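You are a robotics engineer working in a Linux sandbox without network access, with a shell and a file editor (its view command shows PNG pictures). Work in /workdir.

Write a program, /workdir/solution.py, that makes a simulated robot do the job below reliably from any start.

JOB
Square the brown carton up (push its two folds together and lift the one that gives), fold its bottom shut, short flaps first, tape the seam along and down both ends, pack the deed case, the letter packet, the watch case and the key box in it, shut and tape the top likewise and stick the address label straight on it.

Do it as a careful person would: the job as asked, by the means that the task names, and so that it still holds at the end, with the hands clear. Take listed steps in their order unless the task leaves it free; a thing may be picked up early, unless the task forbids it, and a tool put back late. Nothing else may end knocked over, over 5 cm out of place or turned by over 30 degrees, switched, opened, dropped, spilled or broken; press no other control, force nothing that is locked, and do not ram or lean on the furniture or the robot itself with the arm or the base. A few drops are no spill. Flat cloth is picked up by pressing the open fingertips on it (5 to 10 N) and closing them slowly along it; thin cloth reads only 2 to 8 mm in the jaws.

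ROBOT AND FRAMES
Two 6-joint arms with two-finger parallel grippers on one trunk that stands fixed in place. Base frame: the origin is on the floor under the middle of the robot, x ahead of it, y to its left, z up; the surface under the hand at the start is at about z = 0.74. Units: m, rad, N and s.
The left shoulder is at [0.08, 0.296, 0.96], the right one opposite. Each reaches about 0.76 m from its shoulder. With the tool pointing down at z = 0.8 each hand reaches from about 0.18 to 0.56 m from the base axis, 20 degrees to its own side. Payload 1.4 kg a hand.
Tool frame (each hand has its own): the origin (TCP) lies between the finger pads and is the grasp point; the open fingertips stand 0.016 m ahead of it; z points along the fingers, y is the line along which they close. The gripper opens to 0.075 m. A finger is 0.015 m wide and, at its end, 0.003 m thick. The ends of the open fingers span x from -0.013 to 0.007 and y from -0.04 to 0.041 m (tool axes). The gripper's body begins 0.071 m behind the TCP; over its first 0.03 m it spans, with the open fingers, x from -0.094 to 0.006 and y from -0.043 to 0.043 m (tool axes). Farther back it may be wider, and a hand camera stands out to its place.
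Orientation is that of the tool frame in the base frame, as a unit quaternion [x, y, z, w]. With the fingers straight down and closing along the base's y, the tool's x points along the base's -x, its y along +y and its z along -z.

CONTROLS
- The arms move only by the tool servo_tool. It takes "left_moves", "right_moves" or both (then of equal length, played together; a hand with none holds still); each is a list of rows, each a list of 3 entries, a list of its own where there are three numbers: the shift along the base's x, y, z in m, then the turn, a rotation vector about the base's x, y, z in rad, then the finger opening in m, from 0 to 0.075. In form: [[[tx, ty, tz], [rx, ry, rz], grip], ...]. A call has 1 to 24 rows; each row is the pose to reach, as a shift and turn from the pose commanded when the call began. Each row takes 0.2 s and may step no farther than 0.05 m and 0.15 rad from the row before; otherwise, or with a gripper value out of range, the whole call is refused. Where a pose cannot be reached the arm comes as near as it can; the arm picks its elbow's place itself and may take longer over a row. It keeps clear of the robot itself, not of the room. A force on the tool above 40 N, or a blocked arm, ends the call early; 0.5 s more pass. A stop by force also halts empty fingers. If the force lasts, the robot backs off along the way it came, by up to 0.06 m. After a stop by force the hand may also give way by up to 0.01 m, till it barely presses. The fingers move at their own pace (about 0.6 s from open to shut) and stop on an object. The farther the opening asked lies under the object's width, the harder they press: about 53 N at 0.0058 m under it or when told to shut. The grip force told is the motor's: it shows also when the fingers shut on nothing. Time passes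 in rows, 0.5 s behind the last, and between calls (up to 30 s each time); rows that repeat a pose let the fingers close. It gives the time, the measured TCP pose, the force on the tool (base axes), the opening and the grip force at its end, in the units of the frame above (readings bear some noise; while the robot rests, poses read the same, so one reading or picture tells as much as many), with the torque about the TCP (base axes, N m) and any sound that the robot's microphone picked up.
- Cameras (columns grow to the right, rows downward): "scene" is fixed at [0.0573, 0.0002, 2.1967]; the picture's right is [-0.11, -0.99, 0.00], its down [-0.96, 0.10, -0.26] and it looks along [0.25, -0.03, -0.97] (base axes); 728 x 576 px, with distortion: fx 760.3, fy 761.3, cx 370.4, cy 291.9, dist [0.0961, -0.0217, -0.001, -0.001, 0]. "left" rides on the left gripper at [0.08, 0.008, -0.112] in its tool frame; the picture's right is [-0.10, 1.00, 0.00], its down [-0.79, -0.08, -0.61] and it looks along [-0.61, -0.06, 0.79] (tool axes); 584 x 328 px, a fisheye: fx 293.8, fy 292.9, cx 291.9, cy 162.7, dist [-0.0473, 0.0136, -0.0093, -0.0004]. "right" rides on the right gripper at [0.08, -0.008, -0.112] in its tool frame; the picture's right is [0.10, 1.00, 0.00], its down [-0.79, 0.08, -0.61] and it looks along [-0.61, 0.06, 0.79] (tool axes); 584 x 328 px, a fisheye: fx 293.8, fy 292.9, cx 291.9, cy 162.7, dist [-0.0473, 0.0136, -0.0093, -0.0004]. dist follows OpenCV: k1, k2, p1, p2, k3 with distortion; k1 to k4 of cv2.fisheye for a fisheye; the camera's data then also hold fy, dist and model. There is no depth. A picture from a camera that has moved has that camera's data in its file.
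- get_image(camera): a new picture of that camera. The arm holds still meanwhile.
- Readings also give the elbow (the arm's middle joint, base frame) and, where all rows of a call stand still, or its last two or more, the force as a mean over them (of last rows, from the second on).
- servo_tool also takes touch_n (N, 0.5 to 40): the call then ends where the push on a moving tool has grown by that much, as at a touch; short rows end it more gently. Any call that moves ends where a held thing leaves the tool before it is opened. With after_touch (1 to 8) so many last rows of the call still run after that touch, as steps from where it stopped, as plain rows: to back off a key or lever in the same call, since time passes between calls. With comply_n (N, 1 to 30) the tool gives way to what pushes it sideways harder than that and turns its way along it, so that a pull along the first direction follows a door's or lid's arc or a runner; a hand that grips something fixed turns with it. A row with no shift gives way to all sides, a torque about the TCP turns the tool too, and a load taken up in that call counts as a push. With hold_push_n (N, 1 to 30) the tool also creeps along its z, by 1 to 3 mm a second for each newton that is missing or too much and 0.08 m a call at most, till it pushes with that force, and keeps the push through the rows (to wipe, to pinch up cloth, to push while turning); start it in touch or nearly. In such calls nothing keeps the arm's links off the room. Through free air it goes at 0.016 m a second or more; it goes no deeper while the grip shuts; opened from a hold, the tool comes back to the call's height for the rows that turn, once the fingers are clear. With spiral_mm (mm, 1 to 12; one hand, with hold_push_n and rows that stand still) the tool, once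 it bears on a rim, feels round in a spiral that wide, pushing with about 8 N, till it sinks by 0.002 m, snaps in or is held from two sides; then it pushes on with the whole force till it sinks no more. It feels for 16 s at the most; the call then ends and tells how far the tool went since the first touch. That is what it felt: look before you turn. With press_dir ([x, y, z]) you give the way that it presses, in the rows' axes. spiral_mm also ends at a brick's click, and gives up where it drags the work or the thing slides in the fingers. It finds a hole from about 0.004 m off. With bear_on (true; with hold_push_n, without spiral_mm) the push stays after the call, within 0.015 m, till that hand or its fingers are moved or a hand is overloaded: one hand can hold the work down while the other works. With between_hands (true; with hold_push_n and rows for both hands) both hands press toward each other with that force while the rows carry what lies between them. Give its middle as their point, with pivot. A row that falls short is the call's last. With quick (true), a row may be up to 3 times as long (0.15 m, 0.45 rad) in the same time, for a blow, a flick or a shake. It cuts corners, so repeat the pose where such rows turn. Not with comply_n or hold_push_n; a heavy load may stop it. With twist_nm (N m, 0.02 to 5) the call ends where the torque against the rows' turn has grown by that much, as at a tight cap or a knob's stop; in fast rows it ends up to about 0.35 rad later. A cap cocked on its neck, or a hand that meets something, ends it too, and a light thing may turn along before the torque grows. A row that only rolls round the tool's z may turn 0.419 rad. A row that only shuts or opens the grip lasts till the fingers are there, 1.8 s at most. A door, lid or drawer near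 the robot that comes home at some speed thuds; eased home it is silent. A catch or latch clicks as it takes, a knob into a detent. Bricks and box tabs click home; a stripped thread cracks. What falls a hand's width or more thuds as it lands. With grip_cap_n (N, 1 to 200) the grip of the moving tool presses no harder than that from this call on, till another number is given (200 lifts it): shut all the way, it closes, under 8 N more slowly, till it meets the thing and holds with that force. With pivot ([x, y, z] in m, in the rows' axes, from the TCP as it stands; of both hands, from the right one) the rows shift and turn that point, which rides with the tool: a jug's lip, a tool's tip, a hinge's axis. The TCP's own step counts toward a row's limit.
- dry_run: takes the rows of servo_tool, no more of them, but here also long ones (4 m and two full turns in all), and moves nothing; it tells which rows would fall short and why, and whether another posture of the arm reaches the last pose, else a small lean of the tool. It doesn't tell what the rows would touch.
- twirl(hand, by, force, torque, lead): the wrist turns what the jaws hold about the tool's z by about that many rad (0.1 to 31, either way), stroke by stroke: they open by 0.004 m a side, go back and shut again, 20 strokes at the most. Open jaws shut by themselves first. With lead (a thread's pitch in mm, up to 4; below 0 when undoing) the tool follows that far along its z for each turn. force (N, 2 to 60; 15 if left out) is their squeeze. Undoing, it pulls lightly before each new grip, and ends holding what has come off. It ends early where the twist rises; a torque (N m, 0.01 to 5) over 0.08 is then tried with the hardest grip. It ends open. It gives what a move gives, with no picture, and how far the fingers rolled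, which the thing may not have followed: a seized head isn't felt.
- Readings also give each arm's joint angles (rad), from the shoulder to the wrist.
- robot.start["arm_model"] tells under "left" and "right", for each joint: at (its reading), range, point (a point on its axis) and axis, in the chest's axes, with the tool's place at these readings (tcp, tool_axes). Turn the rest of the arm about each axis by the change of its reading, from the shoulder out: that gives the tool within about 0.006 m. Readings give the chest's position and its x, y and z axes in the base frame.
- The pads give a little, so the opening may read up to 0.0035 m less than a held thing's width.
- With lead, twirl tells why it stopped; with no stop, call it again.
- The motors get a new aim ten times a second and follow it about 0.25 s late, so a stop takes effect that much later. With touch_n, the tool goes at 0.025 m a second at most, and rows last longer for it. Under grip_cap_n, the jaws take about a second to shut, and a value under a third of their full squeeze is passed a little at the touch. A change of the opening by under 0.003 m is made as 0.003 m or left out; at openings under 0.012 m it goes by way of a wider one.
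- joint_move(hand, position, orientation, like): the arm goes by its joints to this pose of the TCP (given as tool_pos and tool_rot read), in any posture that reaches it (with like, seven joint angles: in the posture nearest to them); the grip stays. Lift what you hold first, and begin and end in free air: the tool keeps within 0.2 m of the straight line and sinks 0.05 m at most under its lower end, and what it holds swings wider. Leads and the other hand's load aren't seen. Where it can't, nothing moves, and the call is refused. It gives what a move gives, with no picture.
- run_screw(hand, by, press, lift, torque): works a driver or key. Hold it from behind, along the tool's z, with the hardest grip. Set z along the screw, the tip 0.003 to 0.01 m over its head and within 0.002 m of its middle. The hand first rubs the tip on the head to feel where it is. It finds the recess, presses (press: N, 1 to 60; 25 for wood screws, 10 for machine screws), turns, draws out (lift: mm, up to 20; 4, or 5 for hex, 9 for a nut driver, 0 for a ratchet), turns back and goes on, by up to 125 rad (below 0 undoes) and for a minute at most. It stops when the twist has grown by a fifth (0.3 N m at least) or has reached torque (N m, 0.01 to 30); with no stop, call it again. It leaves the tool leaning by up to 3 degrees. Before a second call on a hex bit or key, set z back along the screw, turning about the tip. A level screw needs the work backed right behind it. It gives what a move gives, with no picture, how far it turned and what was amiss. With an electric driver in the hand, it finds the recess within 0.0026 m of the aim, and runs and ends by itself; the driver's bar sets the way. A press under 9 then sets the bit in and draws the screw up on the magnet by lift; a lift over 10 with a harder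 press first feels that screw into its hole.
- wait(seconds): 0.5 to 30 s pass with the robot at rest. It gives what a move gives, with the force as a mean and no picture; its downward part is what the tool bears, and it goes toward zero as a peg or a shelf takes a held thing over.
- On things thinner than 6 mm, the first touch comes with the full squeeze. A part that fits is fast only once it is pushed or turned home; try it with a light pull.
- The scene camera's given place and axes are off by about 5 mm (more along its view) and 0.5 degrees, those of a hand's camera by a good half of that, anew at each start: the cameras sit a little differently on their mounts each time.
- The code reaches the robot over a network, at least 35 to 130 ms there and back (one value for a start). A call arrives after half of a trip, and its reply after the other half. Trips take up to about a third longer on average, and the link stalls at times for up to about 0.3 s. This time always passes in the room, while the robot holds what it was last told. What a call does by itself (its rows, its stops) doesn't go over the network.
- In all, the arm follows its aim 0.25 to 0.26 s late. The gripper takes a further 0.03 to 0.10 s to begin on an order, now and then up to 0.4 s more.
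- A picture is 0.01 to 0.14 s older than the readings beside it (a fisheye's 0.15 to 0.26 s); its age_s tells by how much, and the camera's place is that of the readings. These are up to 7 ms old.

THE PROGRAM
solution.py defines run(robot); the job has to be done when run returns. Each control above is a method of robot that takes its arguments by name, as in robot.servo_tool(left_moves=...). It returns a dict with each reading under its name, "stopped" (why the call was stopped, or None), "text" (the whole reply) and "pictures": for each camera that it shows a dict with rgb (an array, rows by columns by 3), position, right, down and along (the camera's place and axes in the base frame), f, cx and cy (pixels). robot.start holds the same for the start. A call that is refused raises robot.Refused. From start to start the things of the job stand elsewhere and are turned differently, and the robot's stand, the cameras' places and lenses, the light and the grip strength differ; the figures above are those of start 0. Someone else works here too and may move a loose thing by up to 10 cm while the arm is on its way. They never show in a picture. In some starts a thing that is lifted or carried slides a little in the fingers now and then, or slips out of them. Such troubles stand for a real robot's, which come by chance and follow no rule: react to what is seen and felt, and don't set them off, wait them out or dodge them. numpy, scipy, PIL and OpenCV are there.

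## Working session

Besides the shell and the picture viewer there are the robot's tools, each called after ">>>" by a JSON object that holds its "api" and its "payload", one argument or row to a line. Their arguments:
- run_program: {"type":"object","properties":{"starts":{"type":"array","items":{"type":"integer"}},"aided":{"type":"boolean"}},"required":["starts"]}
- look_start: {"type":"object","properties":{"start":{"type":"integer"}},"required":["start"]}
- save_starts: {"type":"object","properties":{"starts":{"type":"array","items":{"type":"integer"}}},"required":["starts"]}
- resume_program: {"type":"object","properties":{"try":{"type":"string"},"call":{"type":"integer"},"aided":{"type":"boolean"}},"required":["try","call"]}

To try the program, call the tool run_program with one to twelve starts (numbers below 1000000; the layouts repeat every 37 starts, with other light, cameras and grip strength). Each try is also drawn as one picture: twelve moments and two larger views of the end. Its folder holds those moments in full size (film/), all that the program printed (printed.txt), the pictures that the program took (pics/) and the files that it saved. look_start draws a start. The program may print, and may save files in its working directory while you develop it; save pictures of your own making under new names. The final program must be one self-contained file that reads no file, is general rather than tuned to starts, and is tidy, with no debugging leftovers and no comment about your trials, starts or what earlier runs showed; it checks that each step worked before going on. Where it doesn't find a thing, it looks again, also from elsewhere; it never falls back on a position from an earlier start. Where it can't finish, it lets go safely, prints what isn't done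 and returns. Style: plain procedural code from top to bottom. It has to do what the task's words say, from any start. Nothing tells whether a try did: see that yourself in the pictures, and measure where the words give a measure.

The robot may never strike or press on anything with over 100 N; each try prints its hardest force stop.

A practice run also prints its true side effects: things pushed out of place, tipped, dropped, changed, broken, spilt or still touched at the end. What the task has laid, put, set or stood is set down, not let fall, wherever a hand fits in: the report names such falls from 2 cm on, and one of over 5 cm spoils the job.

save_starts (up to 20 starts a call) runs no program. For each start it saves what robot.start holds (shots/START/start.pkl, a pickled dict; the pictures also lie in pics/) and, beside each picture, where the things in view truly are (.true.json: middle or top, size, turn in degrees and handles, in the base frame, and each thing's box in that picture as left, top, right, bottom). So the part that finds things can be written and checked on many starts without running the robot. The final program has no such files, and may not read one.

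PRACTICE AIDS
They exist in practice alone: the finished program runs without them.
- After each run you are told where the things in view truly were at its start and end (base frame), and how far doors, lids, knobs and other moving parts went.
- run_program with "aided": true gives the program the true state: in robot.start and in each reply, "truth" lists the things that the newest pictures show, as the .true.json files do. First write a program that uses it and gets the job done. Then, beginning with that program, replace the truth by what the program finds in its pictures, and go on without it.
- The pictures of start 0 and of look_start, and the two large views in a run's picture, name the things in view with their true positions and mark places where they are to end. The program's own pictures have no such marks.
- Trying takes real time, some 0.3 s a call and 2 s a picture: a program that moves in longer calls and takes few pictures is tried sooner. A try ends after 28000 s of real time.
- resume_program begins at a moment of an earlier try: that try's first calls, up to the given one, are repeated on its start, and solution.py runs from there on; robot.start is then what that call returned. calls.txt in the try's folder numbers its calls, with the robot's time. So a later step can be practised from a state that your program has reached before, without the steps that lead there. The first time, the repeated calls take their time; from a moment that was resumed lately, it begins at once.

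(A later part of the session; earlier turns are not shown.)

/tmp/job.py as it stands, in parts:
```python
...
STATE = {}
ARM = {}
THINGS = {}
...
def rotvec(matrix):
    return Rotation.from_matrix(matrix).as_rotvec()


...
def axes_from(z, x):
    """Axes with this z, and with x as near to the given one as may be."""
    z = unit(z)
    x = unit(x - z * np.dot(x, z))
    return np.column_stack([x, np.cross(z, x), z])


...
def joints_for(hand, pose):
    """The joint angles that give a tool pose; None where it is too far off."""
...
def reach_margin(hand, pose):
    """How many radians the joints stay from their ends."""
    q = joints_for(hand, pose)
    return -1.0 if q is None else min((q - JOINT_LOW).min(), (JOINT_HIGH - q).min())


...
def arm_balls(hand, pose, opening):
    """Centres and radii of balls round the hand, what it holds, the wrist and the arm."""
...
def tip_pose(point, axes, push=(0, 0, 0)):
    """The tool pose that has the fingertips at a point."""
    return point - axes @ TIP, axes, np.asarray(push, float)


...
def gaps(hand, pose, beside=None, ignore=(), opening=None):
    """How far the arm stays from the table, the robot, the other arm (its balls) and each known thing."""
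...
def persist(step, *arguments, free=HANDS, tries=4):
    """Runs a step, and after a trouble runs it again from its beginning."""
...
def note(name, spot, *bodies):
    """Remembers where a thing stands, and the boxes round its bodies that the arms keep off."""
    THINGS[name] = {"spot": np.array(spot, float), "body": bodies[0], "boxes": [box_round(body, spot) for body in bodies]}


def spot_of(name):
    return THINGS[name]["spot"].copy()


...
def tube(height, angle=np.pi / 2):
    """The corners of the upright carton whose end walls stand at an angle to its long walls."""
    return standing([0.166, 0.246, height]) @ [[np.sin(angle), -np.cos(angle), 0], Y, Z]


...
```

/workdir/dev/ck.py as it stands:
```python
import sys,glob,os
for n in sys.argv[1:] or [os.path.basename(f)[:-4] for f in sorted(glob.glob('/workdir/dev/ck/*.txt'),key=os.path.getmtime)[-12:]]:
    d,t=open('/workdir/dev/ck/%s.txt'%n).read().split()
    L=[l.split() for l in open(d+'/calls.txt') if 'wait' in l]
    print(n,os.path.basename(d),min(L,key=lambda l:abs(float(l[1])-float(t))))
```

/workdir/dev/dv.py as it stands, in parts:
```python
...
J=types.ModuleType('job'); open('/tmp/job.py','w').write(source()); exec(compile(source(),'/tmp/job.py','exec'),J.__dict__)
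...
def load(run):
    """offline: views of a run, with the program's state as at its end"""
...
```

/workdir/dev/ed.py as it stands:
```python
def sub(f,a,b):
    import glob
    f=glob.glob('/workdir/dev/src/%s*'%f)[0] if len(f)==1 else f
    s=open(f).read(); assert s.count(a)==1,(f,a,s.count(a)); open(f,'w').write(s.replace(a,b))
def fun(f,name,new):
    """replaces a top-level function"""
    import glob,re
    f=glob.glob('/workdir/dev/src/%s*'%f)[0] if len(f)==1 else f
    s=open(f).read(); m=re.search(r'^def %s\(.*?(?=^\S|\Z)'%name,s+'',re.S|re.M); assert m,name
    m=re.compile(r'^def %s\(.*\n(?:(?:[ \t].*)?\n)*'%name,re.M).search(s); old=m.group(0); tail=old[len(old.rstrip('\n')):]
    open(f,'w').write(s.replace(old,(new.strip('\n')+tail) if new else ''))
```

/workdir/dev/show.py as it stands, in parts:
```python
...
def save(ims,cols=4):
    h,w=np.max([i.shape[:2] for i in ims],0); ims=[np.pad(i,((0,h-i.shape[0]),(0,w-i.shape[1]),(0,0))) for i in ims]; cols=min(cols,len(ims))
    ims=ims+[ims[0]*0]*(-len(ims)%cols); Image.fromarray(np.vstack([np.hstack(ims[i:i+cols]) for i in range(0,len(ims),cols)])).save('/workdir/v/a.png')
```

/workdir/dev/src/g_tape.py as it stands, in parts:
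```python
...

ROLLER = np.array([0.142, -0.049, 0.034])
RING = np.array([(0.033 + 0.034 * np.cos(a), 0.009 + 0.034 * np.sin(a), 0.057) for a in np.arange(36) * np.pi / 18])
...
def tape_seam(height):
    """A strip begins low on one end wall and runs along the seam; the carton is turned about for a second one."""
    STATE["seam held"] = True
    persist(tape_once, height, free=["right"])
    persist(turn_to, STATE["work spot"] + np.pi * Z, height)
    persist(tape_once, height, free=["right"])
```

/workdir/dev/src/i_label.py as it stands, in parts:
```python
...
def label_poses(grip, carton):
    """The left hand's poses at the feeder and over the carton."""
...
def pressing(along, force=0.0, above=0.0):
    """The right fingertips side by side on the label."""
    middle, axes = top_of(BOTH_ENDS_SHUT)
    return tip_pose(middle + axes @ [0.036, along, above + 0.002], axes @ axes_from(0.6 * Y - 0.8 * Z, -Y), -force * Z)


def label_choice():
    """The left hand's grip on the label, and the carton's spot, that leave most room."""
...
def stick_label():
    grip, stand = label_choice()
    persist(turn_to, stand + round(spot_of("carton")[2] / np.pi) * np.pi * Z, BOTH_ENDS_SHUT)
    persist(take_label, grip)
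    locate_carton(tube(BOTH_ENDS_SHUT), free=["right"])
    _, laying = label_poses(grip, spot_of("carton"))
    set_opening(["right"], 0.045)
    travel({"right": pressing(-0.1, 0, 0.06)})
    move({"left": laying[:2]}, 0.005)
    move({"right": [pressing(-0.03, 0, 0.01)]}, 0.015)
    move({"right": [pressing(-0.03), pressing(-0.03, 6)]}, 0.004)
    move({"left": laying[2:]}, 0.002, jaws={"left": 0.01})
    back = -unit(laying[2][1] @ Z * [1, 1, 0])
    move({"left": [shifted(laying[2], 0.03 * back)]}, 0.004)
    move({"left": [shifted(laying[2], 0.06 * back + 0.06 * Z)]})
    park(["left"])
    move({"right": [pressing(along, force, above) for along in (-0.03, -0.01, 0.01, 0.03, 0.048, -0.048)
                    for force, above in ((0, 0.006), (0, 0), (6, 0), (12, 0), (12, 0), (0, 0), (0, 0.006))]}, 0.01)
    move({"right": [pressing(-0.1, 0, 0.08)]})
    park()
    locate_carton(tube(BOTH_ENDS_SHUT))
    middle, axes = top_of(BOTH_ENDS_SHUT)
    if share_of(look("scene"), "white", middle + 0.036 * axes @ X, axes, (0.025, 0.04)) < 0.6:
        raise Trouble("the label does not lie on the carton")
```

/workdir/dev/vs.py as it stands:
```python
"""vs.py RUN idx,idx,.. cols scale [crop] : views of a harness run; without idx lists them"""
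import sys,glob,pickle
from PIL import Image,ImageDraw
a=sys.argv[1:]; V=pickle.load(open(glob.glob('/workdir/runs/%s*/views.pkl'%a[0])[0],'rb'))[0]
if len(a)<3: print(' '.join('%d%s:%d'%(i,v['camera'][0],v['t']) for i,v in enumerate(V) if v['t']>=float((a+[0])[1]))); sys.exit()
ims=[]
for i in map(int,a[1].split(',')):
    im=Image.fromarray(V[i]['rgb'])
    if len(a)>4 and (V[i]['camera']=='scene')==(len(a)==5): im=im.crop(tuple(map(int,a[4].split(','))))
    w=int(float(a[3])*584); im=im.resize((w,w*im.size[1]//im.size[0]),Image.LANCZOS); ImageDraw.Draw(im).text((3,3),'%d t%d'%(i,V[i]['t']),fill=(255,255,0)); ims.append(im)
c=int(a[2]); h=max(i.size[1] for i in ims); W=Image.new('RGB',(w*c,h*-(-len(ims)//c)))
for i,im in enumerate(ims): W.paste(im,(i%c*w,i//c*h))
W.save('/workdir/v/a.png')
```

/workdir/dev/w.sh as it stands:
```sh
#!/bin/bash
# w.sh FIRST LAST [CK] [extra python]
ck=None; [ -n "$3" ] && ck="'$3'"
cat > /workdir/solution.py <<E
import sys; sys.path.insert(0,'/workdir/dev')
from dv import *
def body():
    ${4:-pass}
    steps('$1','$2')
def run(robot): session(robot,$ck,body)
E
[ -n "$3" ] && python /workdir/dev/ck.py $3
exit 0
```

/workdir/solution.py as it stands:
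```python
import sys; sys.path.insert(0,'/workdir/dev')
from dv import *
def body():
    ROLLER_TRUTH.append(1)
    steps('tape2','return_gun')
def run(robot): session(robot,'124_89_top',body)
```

```bash
cd /workdir; sed -i 's/^ROLLER = np.array(\[0.142, -0.049, 0.034\])/ROLLER = np.array([0.142, -0.049, 0.027])/' dev/src/g_tape.py; sed -i 's/(0.025, 0.04)) < 0.6:/(0.025, 0.04)) < 0.35:/' dev/src/i_label.py; cat > /tmp/a.py <<'E'
import sys; sys.path.insert(0,'/workdir/dev')
from dv import *
a,b,c,t=pickle.load(open('/workdir/dev/ck/124_91_tape2.pkl','rb')); J.STATE.update(a); J.ARM.update(b); J.THINGS.update(c)
print(J.STATE['work spot'],J.spot_of('feeder'),J.spot_of('poster'))
grip,stand=J.label_choice()
for turn in (0,.3,.5,.7):
  s=stand*[1,1,0]+turn*Z; J.note('carton',s,J.tube(J.BOTH_ENDS_SHUT)); t,l=J.label_poses(grip,s)
  for al in (-.1,-.03,.048):
    p=J.pressing(al,0,.06 if al<-.05 else 0); print(turn,al,'%.2f'%J.reach_margin(R,p),J.joints_for(R,p),J.gaps(R,p,J.arm_balls(L,l[0],0),opening=.045))
E
python /tmp/a.py; sed -n '/# label/,$p' runs/124_start91/log.txt | cut -c1-170
```

```text
[ 0.385 -0.03   0.   ] [0.48  0.204 0.461] [ 0.664 -0.027 -0.117]
  label (-0.4, 0.5, 1) [ 0.   -0.05  0.7 ] 0.031 0.020
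0 -0.1 0.52 [ 0.12   0.353  1.684  1.016  0.933 -1.422] [0.166 0.08  0.249 0.061 0.33  0.336 0.254 0.367 0.223 0.121]
0 -0.03 0.86 [ 0.304  0.448  1.806  0.666  0.961 -1.197] [0.106 0.077 0.222 0.001 0.248 0.255 0.279 0.405 0.252 0.034]
0 0.048 0.95 [ 0.488  0.527  1.694  0.582  1.012 -0.985] [ 0.106  0.075  0.23   0.001  0.172  0.178  0.334  0.424  0.325 -0.016]
0.3 -0.1 0.19 [ 0.149  0.62   1.285  1.349  0.936 -1.758] [0.166 0.072 0.214 0.061 0.307 0.316 0.307 0.406 0.258 0.121]
0.3 -0.03 0.51 [ 0.318  0.616  1.533  0.978  0.927 -1.548] [0.106 0.072 0.193 0.001 0.229 0.236 0.319 0.415 0.279 0.034]
0.3 0.048 0.70 [ 0.505  0.612  1.543  0.834  0.943 -1.317] [ 0.106  0.072  0.219  0.001  0.161  0.163  0.332  0.424  0.343 -0.016]
0.5 -0.1 -0.06 [ 0.184  0.823  0.947  1.6    0.964 -1.958] [0.166 0.063 0.174 0.061 0.289 0.3   0.309 0.402 0.295 0.121]
0.5 -0.03 0.29 [ 0.339  0.736  1.333  1.192  0.937 -1.771] [0.106 0.067 0.17  0.001 0.215 0.222 0.32  0.413 0.307 0.034]
0.5 0.048 0.51 [ 0.52   0.674  1.438  1.015  0.927 -1.545] [ 0.106  0.07   0.207  0.001  0.158  0.158  0.331  0.424  0.36  -0.016]
0.7 -0.1 -1.00 None [0.166 0.274 0.143 0.061 0.269 0.281 0.397 0.508 0.338 0.121]
0.7 -0.03 0.08 [ 0.367  0.861  1.12   1.402  0.968 -1.979] [0.106 0.061 0.151 0.001 0.201 0.209 0.317 0.412 0.34  0.034]
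0.7 0.048 0.29 [ 0.538  0.735  1.335  1.192  0.937 -1.772] [ 0.106  0.067  0.198  0.001  0.159  0.156  0.33   0.424  0.38  -0.016]
# label t1217
  label (-0.4, 0.5, 1) [ 0.   -0.05  0.7 ] 0.031 0.020
  carton t1217 90 [ 0.386 -0.029  3.081] 0.92 [  1.392   1.519  16.528 200.   ] true None bb 90 rt 90 ft 90 bt 90
  carton t1222 None [ 0.386 -0.029  3.081] 1.00 [  1.078   3.709  15.724 200.   ] true None bb 90 rt 90 ft 90 bt 90
  carton t1231 90 [ 0.388 -0.079  3.845] 1.00 [  1.057   1.107  11.49  200.   ] true None bb 90 lt 100 rt 90 ft 90 bt 90
  find feeder scene [0.481 0.204 0.466] 0.95 err (array([6., 1.]), 1)
  find feeder left [0.477 0.208 0.456] 0.91 err (array([2., 5.]), 0)
  carton t1258 90 [ 0.388 -0.079  3.845] 1.00 [  1.145   1.177  11.856 200.   ] true None lt 100 rt 90 ft 90 bt 90
FAILED t1259 Trouble('there is no free way for the arm') body:5 steps:242 stick_label:1863 travel:378
end C [0.444, -0.025, 0.792] yaw -51.0 tilt 90 | bato 90 | frto 90 | leto 100 | lewa 88 | rito 90 | riwa 88
```

```bash
cd /workdir; cat > /tmp/e.py <<'E'
import sys; sys.path.insert(0,'/workdir/dev')
from ed import *
sub('i','''    return tip_pose(middle + axes @ [0.036, along, above + 0.002], axes @ axes_from(0.6 * Y - 0.8 * Z, -Y), -force * Z)''',
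'''    tool = rot(0.3 * rotvec(axes)) @ axes_from(0.6 * Y - 0.8 * Z, -Y)
    return tip_pose(middle + axes @ [0.036, along, above + 0.002], tool, -force * Z)''')
sub('g','''    persist(tape_once, height, free=["right"])
    persist(turn_to, STATE["work spot"] + np.pi * Z, height)
    persist(tape_once, height, free=["right"])''','''    persist(tape_once, height, free=["right"], tries=6)
    persist(turn_to, STATE["work spot"] + np.pi * Z, height)
    persist(tape_once, height, free=["right"], tries=6)''')
E
python /tmp/e.py; python /tmp/a.py | tail -3; dev/w.sh look_round return_gun '' 'ROLLER_TRUTH.append(1)'; cat dev/solo.sh
```

```text
0.7 -0.1 0.24 [ 0.209  0.702  1.148  1.292  0.927 -1.572] [0.166 0.068 0.198 0.061 0.28  0.292 0.315 0.407 0.284 0.112]
0.7 -0.03 0.67 [ 0.359  0.6    1.561  0.869  0.936 -1.386] [0.106 0.072 0.203 0.001 0.212 0.22  0.326 0.417 0.29  0.027]
0.7 0.048 0.86 [ 0.546  0.5    1.728  0.671  0.969 -1.159] [ 0.106  0.076  0.249  0.001  0.167  0.166  0.337  0.427  0.339 -0.014]
#!/bin/bash
cd /workdir; cat dev/src/*.py | grep -v '^ *STATE\["fit"\] = ' > solution.py; python -m pyflakes solution.py 2>/dev/null; python -c "import ast;ast.parse(open('solution.py').read())"; wc -l solution.py
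```

>>> {"api": "run_program", "payload": {
  "starts": [91,76,62,66],
  "aided": true
}}

```text
start 91: the program ran to its end; ended at 1199 s after 740 calls; force stops 0; side effects: none; picture: runs/130_start91/film.png
truly, at the start (base frame, m): brown carton middle [0.345, 0.022, 0.742], turned -93.0 degrees; deed case middle [0.442, -0.556, 0.758], turned -26.0 degrees; brown carton inside top [0.301, 0.025, 0.823], turned -93.0 degrees; letter packet middle [0.287, 0.225, 0.752], turned -148.0 degrees; watch case middle [0.488, 0.397, 0.756], turned -105.0 degrees; key box middle [0.276, 0.371, 0.753], turned 29.0 degrees; address label middle [0.475, 0.203, 0.815], turned -64.0 degrees; brown carton back bottom flap middle [0.246, -0.132, 0.751], turned to 0.0 degrees (shut 90.0, open 0.0); brown carton front bottom flap middle [0.254, 0.027, 0.742], turned to 0.0 degrees (shut 90.0, open 0.0); brown carton back wall middle [0.337, -0.137, 0.751], turned to 178.0 degrees (shut 90.0, open 0.0); brown carton left bottom flap middle [0.26, 0.067, 0.748], turned to 0.0 degrees (shut 90.0, open 0.0); brown carton left wall middle [0.347, 0.063, 0.748], turned to 2.0 degrees (shut 90.0, open 0.0); brown carton right bottom flap middle [0.247, -0.173, 0.745], turned to -0.0 degrees (shut 90.0, open 0.0); brown carton right wall middle [0.335, -0.177, 0.745], turned to 2.0 degrees (shut 90.0, open 0.0); brown carton back top flap middle [0.428, -0.142, 0.751], turned to 0.0 degrees (shut 90.0, open 0.0); brown carton front top flap middle [0.436, 0.018, 0.742], turned to 0.0 degrees (shut 90.0, open 0.0)
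truly, at the end (base frame, m): brown carton middle [0.44, -0.021, 0.792], turned -50.0 degrees; address label middle [0.404, -0.062, 0.845], turned -143.0 degrees
truly, parts that move: brown carton back bottom flap turns from 90 (shut) to 0 (open) degrees: 0 at the start, -2.9 to 90.3 on the way, 90.3 at the end; brown carton front bottom flap turns from 90 (shut) to 0 (open) degrees: 0 at the start, -0.5 to 90.3 on the way, 90.2 at the end; brown carton back wall turns from 90 (shut) to 0 (open) degrees: 178 at the start, 86.9 to 178 on the way, 92.2 at the end; brown carton left bottom flap turns from 90 (shut) to 0 (open) degrees: 0 at the start, 0 to 98.2 on the way, 89.7 at the end; brown carton left wall turns from 90 (shut) to 0 (open) degrees: 2 at the start, 2 to 93.1 on the way, 87.8 at the end; brown carton right bottom flap turns from 90 (shut) to 0 (open) degrees: -0 at the start, -0 to 172 on the way, 90 at the end; brown carton right wall turns from 90 (shut) to 0 (open) degrees: 2 at the start, 2 to 93.1 on the way, 87.8 at the end; brown carton back top flap turns from 90 (shut) to 0 (open) degrees: 0 at the start, -0.5 to 90.3 on the way, 90.2 at the end
  !! t652 pack_one the letter packet is not between the fingers pack_one:1788 take_good:1654
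  !! t669 pack_one the letter packet is not between the fingers pack_one:1782 put_aside:1763 take_good:1654
# END t1199

start 76: the program ran to its end; ended at 104 s after 77 calls; force stops 0; side effects: none; picture: runs/130_start76/film.png
truly, at the start (base frame, m): deed case middle [0.571, -0.465, 0.758], turned -89.0 degrees; brown carton inside top [0.425, 0.057, 0.823], turned -104.0 degrees; letter packet middle [0.454, 0.282, 0.752], turned -26.0 degrees; watch case middle [0.384, 0.458, 0.756], turned -155.0 degrees; key box middle [0.695, 0.185, 0.753], turned -110.0 degrees; address label middle [0.596, 0.388, 0.815], turned -121.0 degrees; brown carton back bottom flap middle [0.339, -0.086, 0.751], turned to 0.0 degrees (shut 90.0, open 0.0); brown carton back wall middle [0.428, -0.109, 0.751], turned to 178.0 degrees (shut 90.0, open 0.0); brown carton front bottom flap middle [0.379, 0.069, 0.742], turned to 0.0 degrees (shut 90.0, open 0.0); brown carton back top flap middle [0.516, -0.132, 0.751], turned to 0.0 degrees (shut 90.0, open 0.0); brown carton left bottom flap middle [0.393, 0.107, 0.748], turned to 0.0 degrees (shut 90.0, open 0.0); brown carton left wall middle [0.478, 0.085, 0.748], turned to 2.0 degrees (shut 90.0, open 0.0); brown carton front top flap middle [0.556, 0.023, 0.742], turned to 0.0 degrees (shut 90.0, open 0.0); brown carton left top flap middle [0.563, 0.063, 0.748], turned to 0.0 degrees (shut 90.0, open 0.0); red tape gun middle [0.573, -0.261, 0.769], turned 11.0 degrees; label feeder middle [0.618, 0.374, 0.777], turned -121.0 degrees
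truly, at the end (base frame, m): brown carton middle [0.468, 0.046, 0.742], turned -104.0 degrees; deed case middle [0.571, -0.465, 0.758], turned -89.0 degrees; brown carton inside top [0.425, 0.057, 0.823], turned -104.0 degrees; letter packet middle [0.454, 0.282, 0.752], turned -26.0 degrees; watch case middle [0.384, 0.458, 0.756], turned -155.0 degrees; key box middle [0.695, 0.185, 0.753], turned -110.0 degrees; address label middle [0.596, 0.388, 0.815], turned -121.0 degrees
truly, parts that move: brown carton back bottom flap turns from 90 (shut) to 0 (open) degrees: 0 at the start, 0 to 0 on the way, 0 at the end; brown carton back wall turns from 90 (shut) to 0 (open) degrees: 178 at the start, 178 to 178 on the way, 178 at the end; brown carton front bottom flap turns from 90 (shut) to 0 (open) degrees: 0 at the start, 0 to 0 on the way, 0 at the end; brown carton back top flap turns from 90 (shut) to 0 (open) degrees: 0 at the start, 0 to 0 on the way, 0 at the end; brown carton left bottom flap turns from 90 (shut) to 0 (open) degrees: 0 at the start, 0 to 0 on the way, 0 at the end; brown carton left wall turns from 90 (shut) to 0 (open) degrees: 2 at the start, 2 to 2 on the way, 2 at the end; brown carton front top flap turns from 90 (shut) to 0 (open) degrees: 0 at the start, 0 to 0 on the way, 0 at the end; brown carton left top flap turns from 90 (shut) to 0 (open) degrees: 0 at the start, 0 to 0 on the way, 0 at the end
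  !! t84 <lambda> a place is out of the left arm's reach put_aside:1758 draw_near:1738 drag:1106 travel:383 command_for:205
  !! t92 <lambda> a place is out of the left arm's reach put_aside:1758 draw_near:1738 drag:1106 travel:383 command_for:205
  !! t98 <lambda> a place is out of the left arm's reach put_aside:1758 draw_near:1738 drag:1106 travel:383 command_for:205
  !! t103 <lambda> a place is out of the left arm's reach put_aside:1758 draw_near:1738 drag:1106 travel:383 command_for:205
FAILED t103 Trouble("a place is out of the left arm's reach") body:5 steps:242 make_room:1955 put_aside:1758 draw_near:1738 drag:1106 travel:383 play:37 play:25

start 62: the program ran to its end; ended at 340 s after 228 calls; force stops 0; side effects: cp carton back bottom is still touched; cp carton front bottom is still touched; picture: runs/130_start62/film.png
truly, at the start (base frame, m): brown carton middle [0.491, 0.038, 0.742], turned -88.0 degrees; deed case middle [0.61, -0.494, 0.758], turned 108.0 degrees; brown carton inside top [0.446, 0.036, 0.823], turned -88.0 degrees; letter packet middle [0.445, 0.342, 0.752], turned 67.0 degrees; watch case middle [0.652, 0.45, 0.756], turned 148.0 degrees; key box middle [0.713, -0.055, 0.753], turned -74.0 degrees; address label middle [0.656, 0.273, 0.815], turned -100.0 degrees; brown carton right bottom flap middle [0.41, -0.165, 0.745], turned to -0.0 degrees (shut 90.0, open 0.0); brown carton back bottom flap middle [0.405, -0.125, 0.751], turned to 0.0 degrees (shut 90.0, open 0.0); red tape gun middle [0.606, -0.308, 0.769], turned 5.0 degrees
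truly, at the end (base frame, m): brown carton middle [0.343, 0.006, 0.871], turned -92.0 degrees; deed case middle [0.477, -0.528, 0.758], turned 47.0 degrees; brown carton inside top [0.424, 0.002, 0.916], turned -92.0 degrees; letter packet middle [0.445, 0.342, 0.752], turned 67.0 degrees; watch case middle [0.652, 0.45, 0.756], turned 148.0 degrees; key box middle [0.713, -0.055, 0.753], turned -74.0 degrees; address label middle [0.656, 0.273, 0.815], turned -100.0 degrees; brown carton left bottom flap middle [0.426, 0.081, 0.918], turned to 90.0 degrees (shut 90.0, open 0.0); brown carton left wall middle [0.429, 0.121, 0.871], turned to 87.9 degrees (shut 90.0, open 0.0); brown carton front bottom flap middle [0.383, 0.004, 0.922], turned to 90.3 degrees (shut 90.0, open 0.0); brown carton back bottom flap middle [0.465, -0.005, 0.922], turned to 90.3 degrees (shut 90.0, open 0.0); brown carton back wall middle [0.506, -0.007, 0.871], turned to 92.1 degrees (shut 90.0, open 0.0); brown carton left top flap middle [0.429, 0.122, 0.784], turned to -0.9 degrees (shut 90.0, open 0.0); brown carton right bottom flap middle [0.422, -0.082, 0.912], turned to 98.7 degrees (shut 90.0, open 0.0); brown carton front top flap middle [0.343, 0.006, 0.78], turned to 0.5 degrees (shut 90.0, open 0.0); brown carton back top flap middle [0.505, -0.007, 0.78], turned to 0.7 degrees (shut 90.0, open 0.0)
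truly, parts that move: brown carton right bottom flap turns from 90 (shut) to 0 (open) degrees: -0 at the start, -0 to 172 on the way, 98.7 at the end; brown carton back bottom flap turns from 90 (shut) to 0 (open) degrees: 0 at the start, -2.7 to 90.3 on the way, 90.3 at the end; brown carton left bottom flap turns from 90 (shut) to 0 (open) degrees: 0 at the start, 0 to 97.4 on the way, 90 at the end; brown carton left wall turns from 90 (shut) to 0 (open) degrees: 2 at the start, 2 to 92.3 on the way, 87.9 at the end; brown carton front bottom flap turns from 90 (shut) to 0 (open) degrees: 0 at the start, -0.9 to 90.3 on the way, 90.3 at the end; brown carton left top flap turns from 90 (shut) to 0 (open) degrees: 0 at the start, -0.9 to 0 on the way, -0.9 at the end; brown carton front top flap turns from 90 (shut) to 0 (open) degrees: 0 at the start, -2.8 to 2.8 on the way, 0.5 at the end; brown carton back wall turns from 90 (shut) to 0 (open) degrees: 178 at the start, 87.7 to 178 on the way, 92.1 at the end
  !! t322 tape_once there is no free way for the arm tape_once:1564 move_gun:1538 take_gun:1423 travel:378
  !! t328 tape_once there is no free way for the arm tape_once:1564 move_gun:1538 take_gun:1423 travel:378
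  !! t333 tape_once there is no free way for the arm tape_once:1564 move_gun:1538 take_gun:1423 travel:378
  !! t336 tape_once there is no free way for the arm tape_once:1564 move_gun:1538 take_gun:1423 travel:378
  !! t340 tape_once there is no free way for the arm tape_once:1564 move_gun:1538 take_gun:1423 travel:378
FAILED t340 Trouble('there is no free way for the arm') body:5 steps:242 tape_seam:1578 tape_once:1564 move_gun:1538 take_gun:1423 travel:378

start 66: the program ran to its end; ended at 447 s after 284 calls; force stops 0; side effects: cp carton back bottom is still touched; cp carton front bottom is still touched; picture: runs/130_start66/film.png
truly, at the start (base frame, m): brown carton middle [0.449, 0.051, 0.742], turned -99.0 degrees; deed case middle [0.414, -0.56, 0.758], turned -30.0 degrees; brown carton inside top [0.405, 0.057, 0.823], turned -99.0 degrees; letter packet middle [0.244, 0.286, 0.752], turned -177.0 degrees; watch case middle [0.307, 0.44, 0.756], turned -130.0 degrees; key box middle [0.439, 0.398, 0.753], turned 62.0 degrees; address label middle [0.49, 0.28, 0.815], turned -90.0 degrees; red tape gun middle [0.404, -0.348, 0.769], turned 5.0 degrees; brown carton right wall middle [0.419, -0.147, 0.745], turned to 2.0 degrees (shut 90.0, open 0.0); brown carton right top flap middle [0.506, -0.16, 0.745], turned to -0.0 degrees (shut 90.0, open 0.0); brown carton right bottom flap middle [0.333, -0.134, 0.745], turned to -0.0 degrees (shut 90.0, open 0.0); brown carton back wall middle [0.425, -0.107, 0.751], turned to 178.0 degrees (shut 90.0, open 0.0); brown carton back top flap middle [0.515, -0.121, 0.751], turned to 0.0 degrees (shut 90.0, open 0.0); brown carton back bottom flap middle [0.335, -0.094, 0.751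], turned to 0.0 degrees (shut 90.0, open 0.0); label feeder middle [0.516, 0.28, 0.777], turned -90.0 degrees
truly, at the end (base frame, m): brown carton middle [0.493, 0.0, 0.871], turned 91.0 degrees; deed case middle [0.448, -0.644, 0.758], turned -6.0 degrees; brown carton inside top [0.411, -0.001, 0.916], turned 91.0 degrees; letter packet middle [0.244, 0.286, 0.752], turned -177.0 degrees; key box middle [0.439, 0.398, 0.753], turned 62.0 degrees; address label middle [0.49, 0.28, 0.815], turned -90.0 degrees; brown carton right bottom flap middle [0.409, 0.083, 0.912], turned to 98.9 degrees (shut 90.0, open 0.0); brown carton back bottom flap middle [0.37, 0.004, 0.922], turned to 90.3 degrees (shut 90.0, open 0.0); brown carton front bottom flap middle [0.452, 0.0, 0.922], turned to 90.3 degrees (shut 90.0, open 0.0); brown carton back wall middle [0.329, 0.003, 0.871], turned to 91.8 degrees (shut 90.0, open 0.0); brown carton left bottom flap middle [0.413, -0.079, 0.918], turned to 90.0 degrees (shut 90.0, open 0.0); brown carton back top flap middle [0.33, 0.003, 0.78], turned to 0.9 degrees (shut 90.0, open 0.0); brown carton left wall middle [0.412, -0.12, 0.871], turned to 88.2 degrees (shut 90.0, open 0.0); brown carton left top flap middle [0.412, -0.121, 0.784], turned to -0.9 degrees (shut 90.0, open 0.0); label feeder middle [0.516, 0.28, 0.777], turned -90.0 degrees; leaflet middle [0.754, -0.05, 0.873], turned -90.0 degrees
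truly, parts that move: brown carton right wall turns from 90 (shut) to 0 (open) degrees: 2 at the start, 2 to 92.7 on the way, 88.2 at the end; brown carton right top flap turns from 90 (shut) to 0 (open) degrees: -0 at the start, -0 to 0.1 on the way, 0.1 at the end; brown carton right bottom flap turns from 90 (shut) to 0 (open) degrees: -0 at the start, -0 to 172 on the way, 98.9 at the end; brown carton back wall turns from 90 (shut) to 0 (open) degrees: 178 at the start, 87.3 to 178 on the way, 91.8 at the end; brown carton back top flap turns from 90 (shut) to 0 (open) degrees: 0 at the start, 0 to 4.3 on the way, 0.9 at the end; brown carton back bottom flap turns from 90 (shut) to 0 (open) degrees: 0 at the start, -2.8 to 90.3 on the way, 90.3 at the end; brown carton left bottom flap turns from 90 (shut) to 0 (open) degrees: 0 at the start, 0 to 95.9 on the way, 90 at the end; brown carton left wall turns from 90 (shut) to 0 (open) degrees: 2 at the start, 2 to 92.7 on the way, 88.2 at the end
  !! t406 tape_once there is no free way for the arm tape_once:1564 move_gun:1538 take_gun:1423 travel:378
  !! t418 tape_once there is no free way for the arm tape_once:1564 move_gun:1538 take_gun:1423 travel:378
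  !! t427 tape_once there is no free way for the arm tape_once:1564 move_gun:1538 take_gun:1423 travel:378
  !! t435 tape_once there is no free way for the arm tape_once:1564 move_gun:1538 take_gun:1423 travel:378
  !! t443 tape_once there is no free way for the arm tape_once:1564 move_gun:1538 take_gun:1423 travel:378
FAILED t443 Trouble('there is no free way for the arm') body:5 steps:242 tape_seam:1580 tape_once:1564 move_gun:1538 take_gun:1423 travel:378
```

```bash
cd /workdir; grep -h 'roll \|grip\|heard' runs/130_start91/log.txt | cut -c1-90 | awk '/roll/{printf "%s ", $10; next}{print ""; print}' | grep -v '^$' | cut -c1-70; for s in 62 66; do echo == $s; sed -n '/# tape1/,$p' runs/130_start$s/log.txt | grep -v '^  carton' | cut -c1-150 | head -34; done
```

```text
  grip (array([ 0.189, -0.034,  0.   , -0.005]), np.float64(0.91915422
0 -8 -7 
  grip (array([ 0.189, -0.034, -0.001, -0.006]), np.float64(0.90880699
-7 -5 2 
   NOTE t403 heard: snap
  grip (array([ 0.188, -0.035, -0.   , -0.005]), np.float64(0.92129032
2 0 -1 
  grip (array([ 0.189, -0.035, -0.   , -0.005]), np.float64(0.92471042
-3 -1 4 
   NOTE t533 heard: snap
  grip (array([ 0.186, -0.034, -0.   , -0.006]), np.float64(0.92915360
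-1 -1 -2 
  grip (array([ 0.187, -0.034, -0.001, -0.006]), np.float64(0.92924826
-3 -1 3 
   NOTE t927 heard: snap
  grip (array([ 0.188, -0.035, -0.001, -0.005]), np.float64(0.90514569
0 -2 -2 
  grip (array([ 0.19 , -0.035, -0.001, -0.005]), np.float64(0.91509433
-4 2 7 
   NOTE t1059 heard: snap
== 62
# tape1 t247
  find gun scene None  err False
  find gun scene [ 0.503 -0.536 -1.927] 0.85 err None
  find gun right [ 0.497 -0.541 -1.937] 0.71 err (array([  4., -11.]), 0)
  grip (array([ 0.193, -0.034,  0.   , -0.002]), np.float64(0.9506756756756757), 1480)
  roll (-0.148, -0.052) err 2 0 2 true x -1 [-1.3, -1.1, -2.9] False
  roll (-0.135, -0.052) err 4 3 5 true x -3 [-0.2, -6.4, -4.0] True
  roll (-0.135, -0.014) err 1 1 2 true x -5 [0.5, -6.5, -5.6] True
  grip (array([ 0.194, -0.034, -0.001, -0.002]), np.float64(0.9459824442943957), 1481)
  roll (-0.103, 0.012) err -3 -3 -2 true x -7 [-0.6, -0.7, 6.4] True
  roll (-0.012, 0.012) err 0 -5 0 true x -3 [0.2, -1.7, 6.4] True
  roll (0.105, 0.012) err 1 4 2 true x 0 [-1.2, -1.3, 5.1] True
   NOTE t305 heard: snap
   STOP t308 row 11 (right hand): the held thing left the tool 569 put_gun:1438 travel:383 send:229 l [ 0. -2. -0.] F[1.0, -0.4, -0.8]<-[0.0, 0.3, -0.
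   NOTE t308 heard: thud
  !! t308 tape_once a thing has slipped out of the right hand tape_once:1569 put_gun:1438 travel:383 send:240
  find gun scene [ 0.953 -0.643  1.28 ] 0.90 err None
  find gun scene [ 0.953 -0.643  1.28 ] 0.90 err None
  !! t322 tape_once there is no free way for the arm tape_once:1564 move_gun:1538 take_gun:1423 travel:378
  find gun scene [ 0.953 -0.643  1.28 ] 0.90 err None
  find gun scene [ 0.953 -0.643  1.28 ] 0.90 err None
  !! t328 tape_once there is no free way for the arm tape_once:1564 move_gun:1538 take_gun:1423 travel:378
  find gun scene [ 0.953 -0.643  1.28 ] 0.90 err None
  find gun scene [ 0.953 -0.643  1.28 ] 0.90 err None
  !! t333 tape_once there is no free way for the arm tape_once:1564 move_gun:1538 take_gun:1423 travel:378
  find gun scene [ 0.953 -0.643  1.28 ] 0.90 err None
  find gun scene [ 0.953 -0.643  1.28 ] 0.90 err None
  !! t336 tape_once there is no free way for the arm tape_once:1564 move_gun:1538 take_gun:1423 travel:378
  find gun scene [ 0.953 -0.643  1.28 ] 0.90 err None
  find gun scene [ 0.953 -0.643  1.28 ] 0.91 err None
  !! t340 tape_once there is no free way for the arm tape_once:1564 move_gun:1538 take_gun:1423 travel:378
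FAILED t340 Trouble('there is no free way for the arm') body:5 steps:242 tape_seam:1578 tape_once:1564 move_gun:1538 take_gun:1423 travel:378
end C [0.343, 0.006, 0.871] yaw -92.0 tilt 90 | I [0.424, 0.002, 0.916] | babo 90 | frbo 90 | lebo 90 | lewa 88 | ribo 99
== 66
# tape1 t253
  find gun scene [ 0.329 -0.533  0.576] 0.75 err None
  find gun right [ 0.323 -0.534  0.593] 0.70 err (array([-10.,   0.]), 2)
  grip (array([ 0.202, -0.035, -0.   , -0.   ]), np.float64(0.9291975724881996), 1483)
  roll (-0.148, -0.052) err 4 1 6 true x 3 [-1.1, -0.3, -4.5] False
  roll (-0.135, -0.052) err 4 2 5 true x -2 [-0.6, -6.8, -3.5] True
  roll (-0.135, -0.014) err 5 0 3 true x -3 [0.6, -6.9, -5.4] True
  grip (array([ 0.201, -0.035, -0.   , -0.   ]), np.float64(0.9282814614343707), 1478)
  roll (-0.103, 0.012) err -4 -1 -4 true x -5 [-0.2, -0.2, 5.1] True
  roll (-0.012, 0.012) err 0 -3 1 true x -3 [-0.9, -2.3, 6.6] True
  roll (0.105, 0.012) err 1 2 2 true x 1 [0.3, -2.3, 4.9] True
   NOTE t309 heard: snap
  share right tape 1.00
  share scene tape 1.00
  find gun scene [ 0.33  -0.529  0.624] 0.72 err None
  find gun right [ 0.324 -0.531  0.644] 0.72 err (array([-10.,   0.]), 3)
   STOP t400 row 14 (right hand): the held thing left the tool 0 tape_once:1566 travel:383 send:229 l [ 5. -8. 14.] F[-0.1, 1.0, 3.7]<-[0.7, 4.8, 18.0
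  !! t400 tape_once a thing has slipped out of the right hand tape_once:1566 travel:383 send:240
  find gun scene [ 0.49  -0.468  2.084] 0.68 err (array([-9., -1.]), 2)
  find gun scene [ 0.49  -0.468  2.083] 0.69 err (array([-9., -1.]), 2)
  !! t406 tape_once there is no free way for the arm tape_once:1564 move_gun:1538 take_gun:1423 travel:378
  find gun scene None  err False
  find gun scene [ 0.491 -0.466  2.06 ] 0.87 err None
  find gun scene [ 0.49  -0.466  2.062] 0.86 err None
  !! t418 tape_once there is no free way for the arm tape_once:1564 move_gun:1538 take_gun:1423 travel:378
  find gun scene [ 0.49  -0.466  2.062] 0.87 err None
  find gun scene [ 0.491 -0.466  2.06 ] 0.88 err None
  !! t427 tape_once there is no free way for the arm tape_once:1564 move_gun:1538 take_gun:1423 travel:378
  find gun scene [ 0.49  -0.466  2.061] 0.86 err None
  find gun scene [ 0.49  -0.466  2.062] 0.87 err None
  !! t435 tape_once there is no free way for the arm tape_once:1564 move_gun:1538 take_gun:1423 travel:378
  find gun scene [ 0.49  -0.466  2.061] 0.87 err None
  find gun scene [ 0.49  -0.466  2.061] 0.86 err None
  !! t443 tape_once there is no free way for the arm tape_once:1564 move_gun:1538 take_gun:1423 travel:378
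```

```bash
cd /workdir; sed -n '/# pack/,/# top/p' runs/130_start91/log.txt | grep -v '^  carton' | cut -c1-150 | head -34; python dev/vs.py 130_start62 300;  python dev/vs.py 130_start66 370
```

```text
# pack t600
  find deed case scene [ 0.447 -0.555 -0.469] 0.99 err (array([5., 1.]), -1)
  take deed case r [ 0.447 -0.555 -0.469] [ 0.     0.2   -0.007  0.    -0.2  ] room 0.015 
  find deed case right [ 0.449 -0.564 -0.446] 1.00 err (array([ 7., -8.]), 0)
  find letter packet scene [0.315 0.27  0.46 ] 0.88 err (array([4., 0.]), 0)
  take letter packet l [0.315 0.27  0.46 ] [0.    0.2   0.016 0.2   0.   ] room 0.016 
  find letter packet left [0.316 0.274 0.449] 0.73 err (array([5., 4.]), 0)
  !! t652 pack_one the letter packet is not between the fingers pack_one:1788 take_good:1654
   WARN {('l', 'letter packet'): (-0.018, 0, 1)} run:6 body:5 pack:1799 withdraw:425 set_opening:302
   WARN {('l', 'letter packet'): (-0.004, 0, 7)} run:6 body:5 pack:1799 withdraw:428
  find letter packet scene [0.292 0.174 0.431] 0.88 err (array([ 5., -0.]), 1)
  find letter packet scene [0.292 0.174 0.425] 0.88 err (array([ 5., -0.]), 0)
  take letter packet l [0.292 0.174 0.425] [ 0.    -0.25  -0.036  0.4    0.   ] room 0.012 
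  find letter packet left [0.291 0.175 0.42 ] 0.76 err (array([4., 1.]), 0)
  !! t669 pack_one the letter packet is not between the fingers pack_one:1782 put_aside:1763 take_good:1654
  find letter packet scene [0.293 0.172 0.436] 0.86 err (array([ 5., -0.]), 0)
  find letter packet scene [0.293 0.172 0.438] 0.86 err (array([ 5., -0.]), 0)
  take letter packet l [0.293 0.172 0.438] [ 0.    -0.25  -0.036  0.4    0.   ] room 0.011 
  find letter packet left [0.291 0.173 0.426] 0.71 err (array([3., 1.]), -1)
  aside letter packet [0.293 0.172 0.436] [0.29  0.2   0.831]
  find letter packet scene [0.301 0.207 0.798] 0.71 err (array([5., 1.]), 0)
  take letter packet l [0.301 0.207 0.798] [0.    0.2   0.016 0.    0.   ] room 0.016 
  find letter packet left [0.301 0.21  0.808] 0.74 err (array([5., 4.]), 0)
  find watch case scene [0.493 0.399 1.301] 1.00 err (array([5., 2.]), 0)
  take watch case l [0.493 0.399 1.301] [0.    0.2   0.021 0.    0.   ] room 0.019 
  find watch case left [0.491 0.405 1.317] 0.77 err (array([3., 8.]), 0)
  find key box scene [0.279 0.369 0.509] 0.77 err (array([ 3., -2.]), 0)
  take key box l [0.279 0.369 0.509] [0.    0.2   0.021 0.2   0.2  ] room 0.014 
  find key box left [0.28  0.377 0.542] 0.61 err (array([4., 6.]), 2)
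# top t792
39s:310 40s:316 41s:319 42s:319 43s:319 44s:325 45s:325 46s:325 47s:330 48s:330 49s:330 50s:334 51s:334 52s:334 53s:338 54s:338 55s:338 56s:340
45s:376 46s:376 47s:380 48s:384 49s:384 50r:391 51s:404 52s:404 53s:404 54s:414 55s:414 56s:416 57s:416 58s:425 59s:425 60s:425 61s:433 62s:433 63s:433 64s:441 65s:441 66s:441 67s:442
```

```bash
cd /workdir; python dev/vs.py 130_start62 39,41 2 1.3; cp v/a.png v/b.png; python dev/vs.py 130_start66 49,52 2 1.3; python -c "
from PIL import Image
a,b=Image.open('v/b.png'),Image.open('v/a.png'); w=Image.new('RGB',(a.size[0],a.size[1]+b.size[1])); w.paste(a,(0,0)); w.paste(b,(0,a.size[1])); w.save('v/a.png')"
```

```text
(no output)
```

View /workdir/v/a.png

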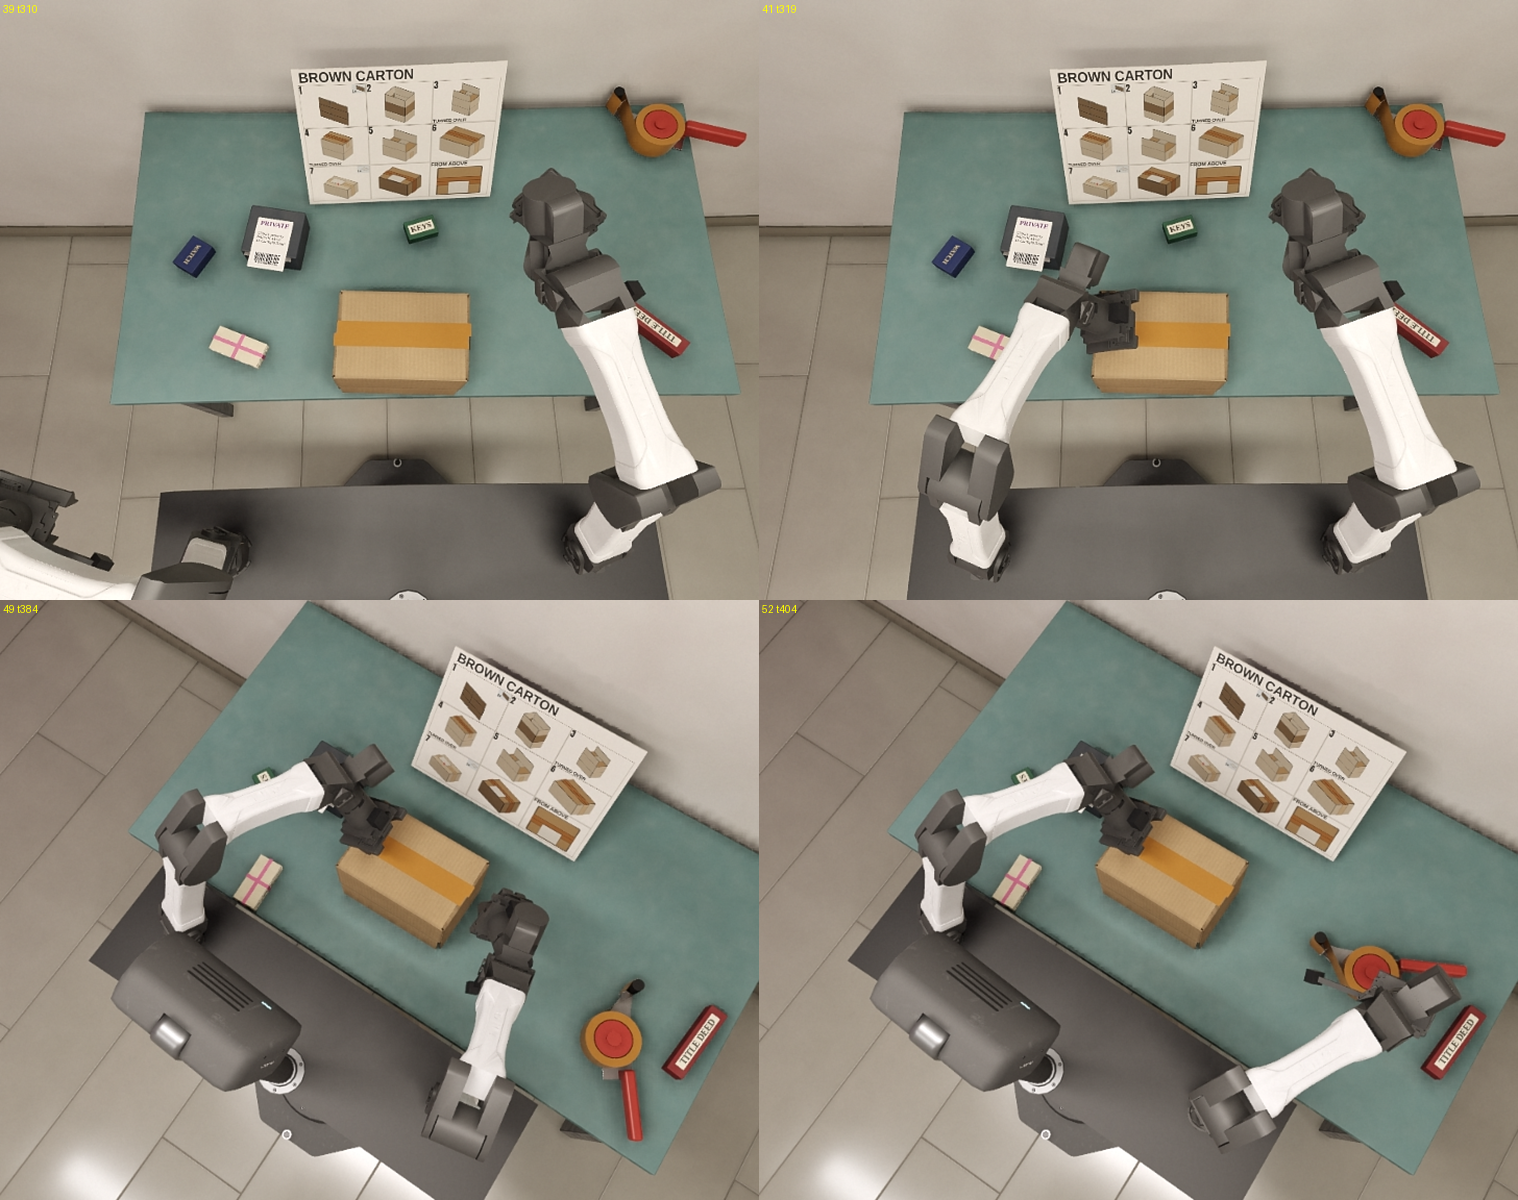

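```bash
cd /workdir; grep -H 'left the tool' runs/*/log.txt runs/*/printed.txt | grep STOP | sed 's/runs.//; s/.log.txt//; s/.printed.txt//; s/the held thing left the tool//; s/send:.*//; s/  */ /g' | cut -c1-120 | tail -40; grep -c . runs/130_start62/calls.txt; grep -n 'left the\|thud' runs/130_start62/calls.txt | cut -c1-300
```

```text
090_start36: STOP t174 stopped in row 1 (left hand): ; the commanded pose is now the measured one
099_start36: STOP t552 row 3 (right hand): 97 pack_one:1690 travel:374 
099_start36: STOP t680 row 6 (left hand): 97 pack_one:1690 travel:374 
103_start66: STOP t110 row 5 (right hand): move_gun:1509 take_gun:1426 
103_start66: STOP t295 row 5 (right hand): ape_once:1533 take_gun:1426 
103_start66: STOP t378 row 7 (right hand): pe_once:1537 lay_strip:1482 
115_start62: STOP t163 row 1 (left hand): and_up:1075 set_opening:302 
115_start62: STOP t402 row 5 (right hand): ape_once:1561 take_gun:1442 
124_start89: STOP t192 row 5 (right hand): move_gun:1525 take_gun:1433 
130_start62: STOP t308 row 11 (right hand): 569 put_gun:1438 travel:383 
130_start66: STOP t400 row 14 (right hand): 0 tape_once:1566 travel:383 
130_start91: STOP t258 row 4 (left hand): quare_up:1361 stand_up:1077 
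016_start35: STOP stopped in row 5 (right hand): ; the commanded pose is now the measured one
228
```

```bash
cd /workdir; cat dev/pl.sh; cat dev/plans.py; grep -n -A12 'STOP t378' runs/103_start66/log.txt | cut -c1-170; grep -n 'lay_strip' -A16 runs/103_start66/solution.py | head -5
```

```text
#!/bin/bash
cd /workdir; (python dev/plans.py "list($1)[::2]" $2 > /tmp/p1.txt 2>&1 &  python dev/plans.py "list($1)[1::2]" $2 > /tmp/p2.txt 2>&1; wait)
cat /tmp/p1.txt /tmp/p2.txt | grep -v '^   flat\|^   t \|TROUBLE' | sed 's/, / /g;s/  */ /g;s/ 0\./ ./g;s/\[0\./[./g;s/-0\./-./g' | cut -c1-150 | awk '/^==/{s=$2;next}{print s":"$0}'
"""runs the whole job on the kinematic stand-in for some layouts"""
import sys,time; sys.path.insert(0,'/workdir/dev')
from world import *
import dv
ims=[]; last=sys.argv[2] if len(sys.argv)>2 else 'return_gun'
for s in eval(sys.argv[1]):
    J.STATE.clear(); load_world(s); t0=time.time(); before=dict(J.THINGS); print('==',s)
    try:
        for name,step in dv.STEPS[1:]:
            step()
            if name=='make_room':
                im=draw(s,{'k':{'boxes':J.STATE['kept free']}},fill=False); draw(s,before,im,False); ims.append(draw(s,None,im))
                print('   flat',J.STATE['opening spot'],'work',J.STATE['work spot'],'gun',J.STATE["gun's stand"],'%.3f'%J.gun_room(J.STATE["gun's stand"],J.gun_grip(*J.TAPING_GRIP)))
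            if name==last: break
    except J.Trouble as e: print('   TROUBLE',name,e)
    print('   t %.0f cpu %.0f'%(J.STATE['reply']['time_s'],time.time()-t0))
sheet(ims,4)
65:   STOP t378 row 7 (right hand): the held thing left the tool pe_once:1537 lay_strip:1482 send:227 l* [  5. -30.  46.] F[0.7, -0.3, 4.3]<-[-0.4, -0.6, 5.2] r* [-2.  5.
66-   NOTE t378 heard: thud
67-  !! t378 tape_once a thing has slipped out of the right hand tape_once:1537 lay_strip:1482 send:238
68-  find gun scene [ 0.354 -0.267  1.7  ] 0.56 err None
69-  find gun right [ 0.346 -0.27   1.626] 0.64 err (array([-9., -1.]), -25)
70-   STOP t391 row 9 (right hand):  53 N  ape_once:1533 take_gun:1419 send:227 l [-1. -3.  4.] F[-0.6, 0.8, 2.8]<-[0.0, 0.4, 4.0] r* [ -7. -65. -89.] F[-0.4, 0.2, 1.3]<-
71-  !! t391 tape_once stopped in row 9 (right hand): the force on the tool passed its limit at 53 N (the readings are from after the stop); the commanded pose is now the
72-FAILED t391 Trouble('stopped in row 9 (right hand): the force on the tool passed its limit at 53 N (the readings are from after the stop); the commanded pose is now th
73-end C [0.345, 0.098, 0.871] yaw -88.0 tilt 90 | I [0.427, 0.1, 0.916] | babo 78 | frbo 64 | lebo 89 | lewa 88 | ribo 99 | riwa 88
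```

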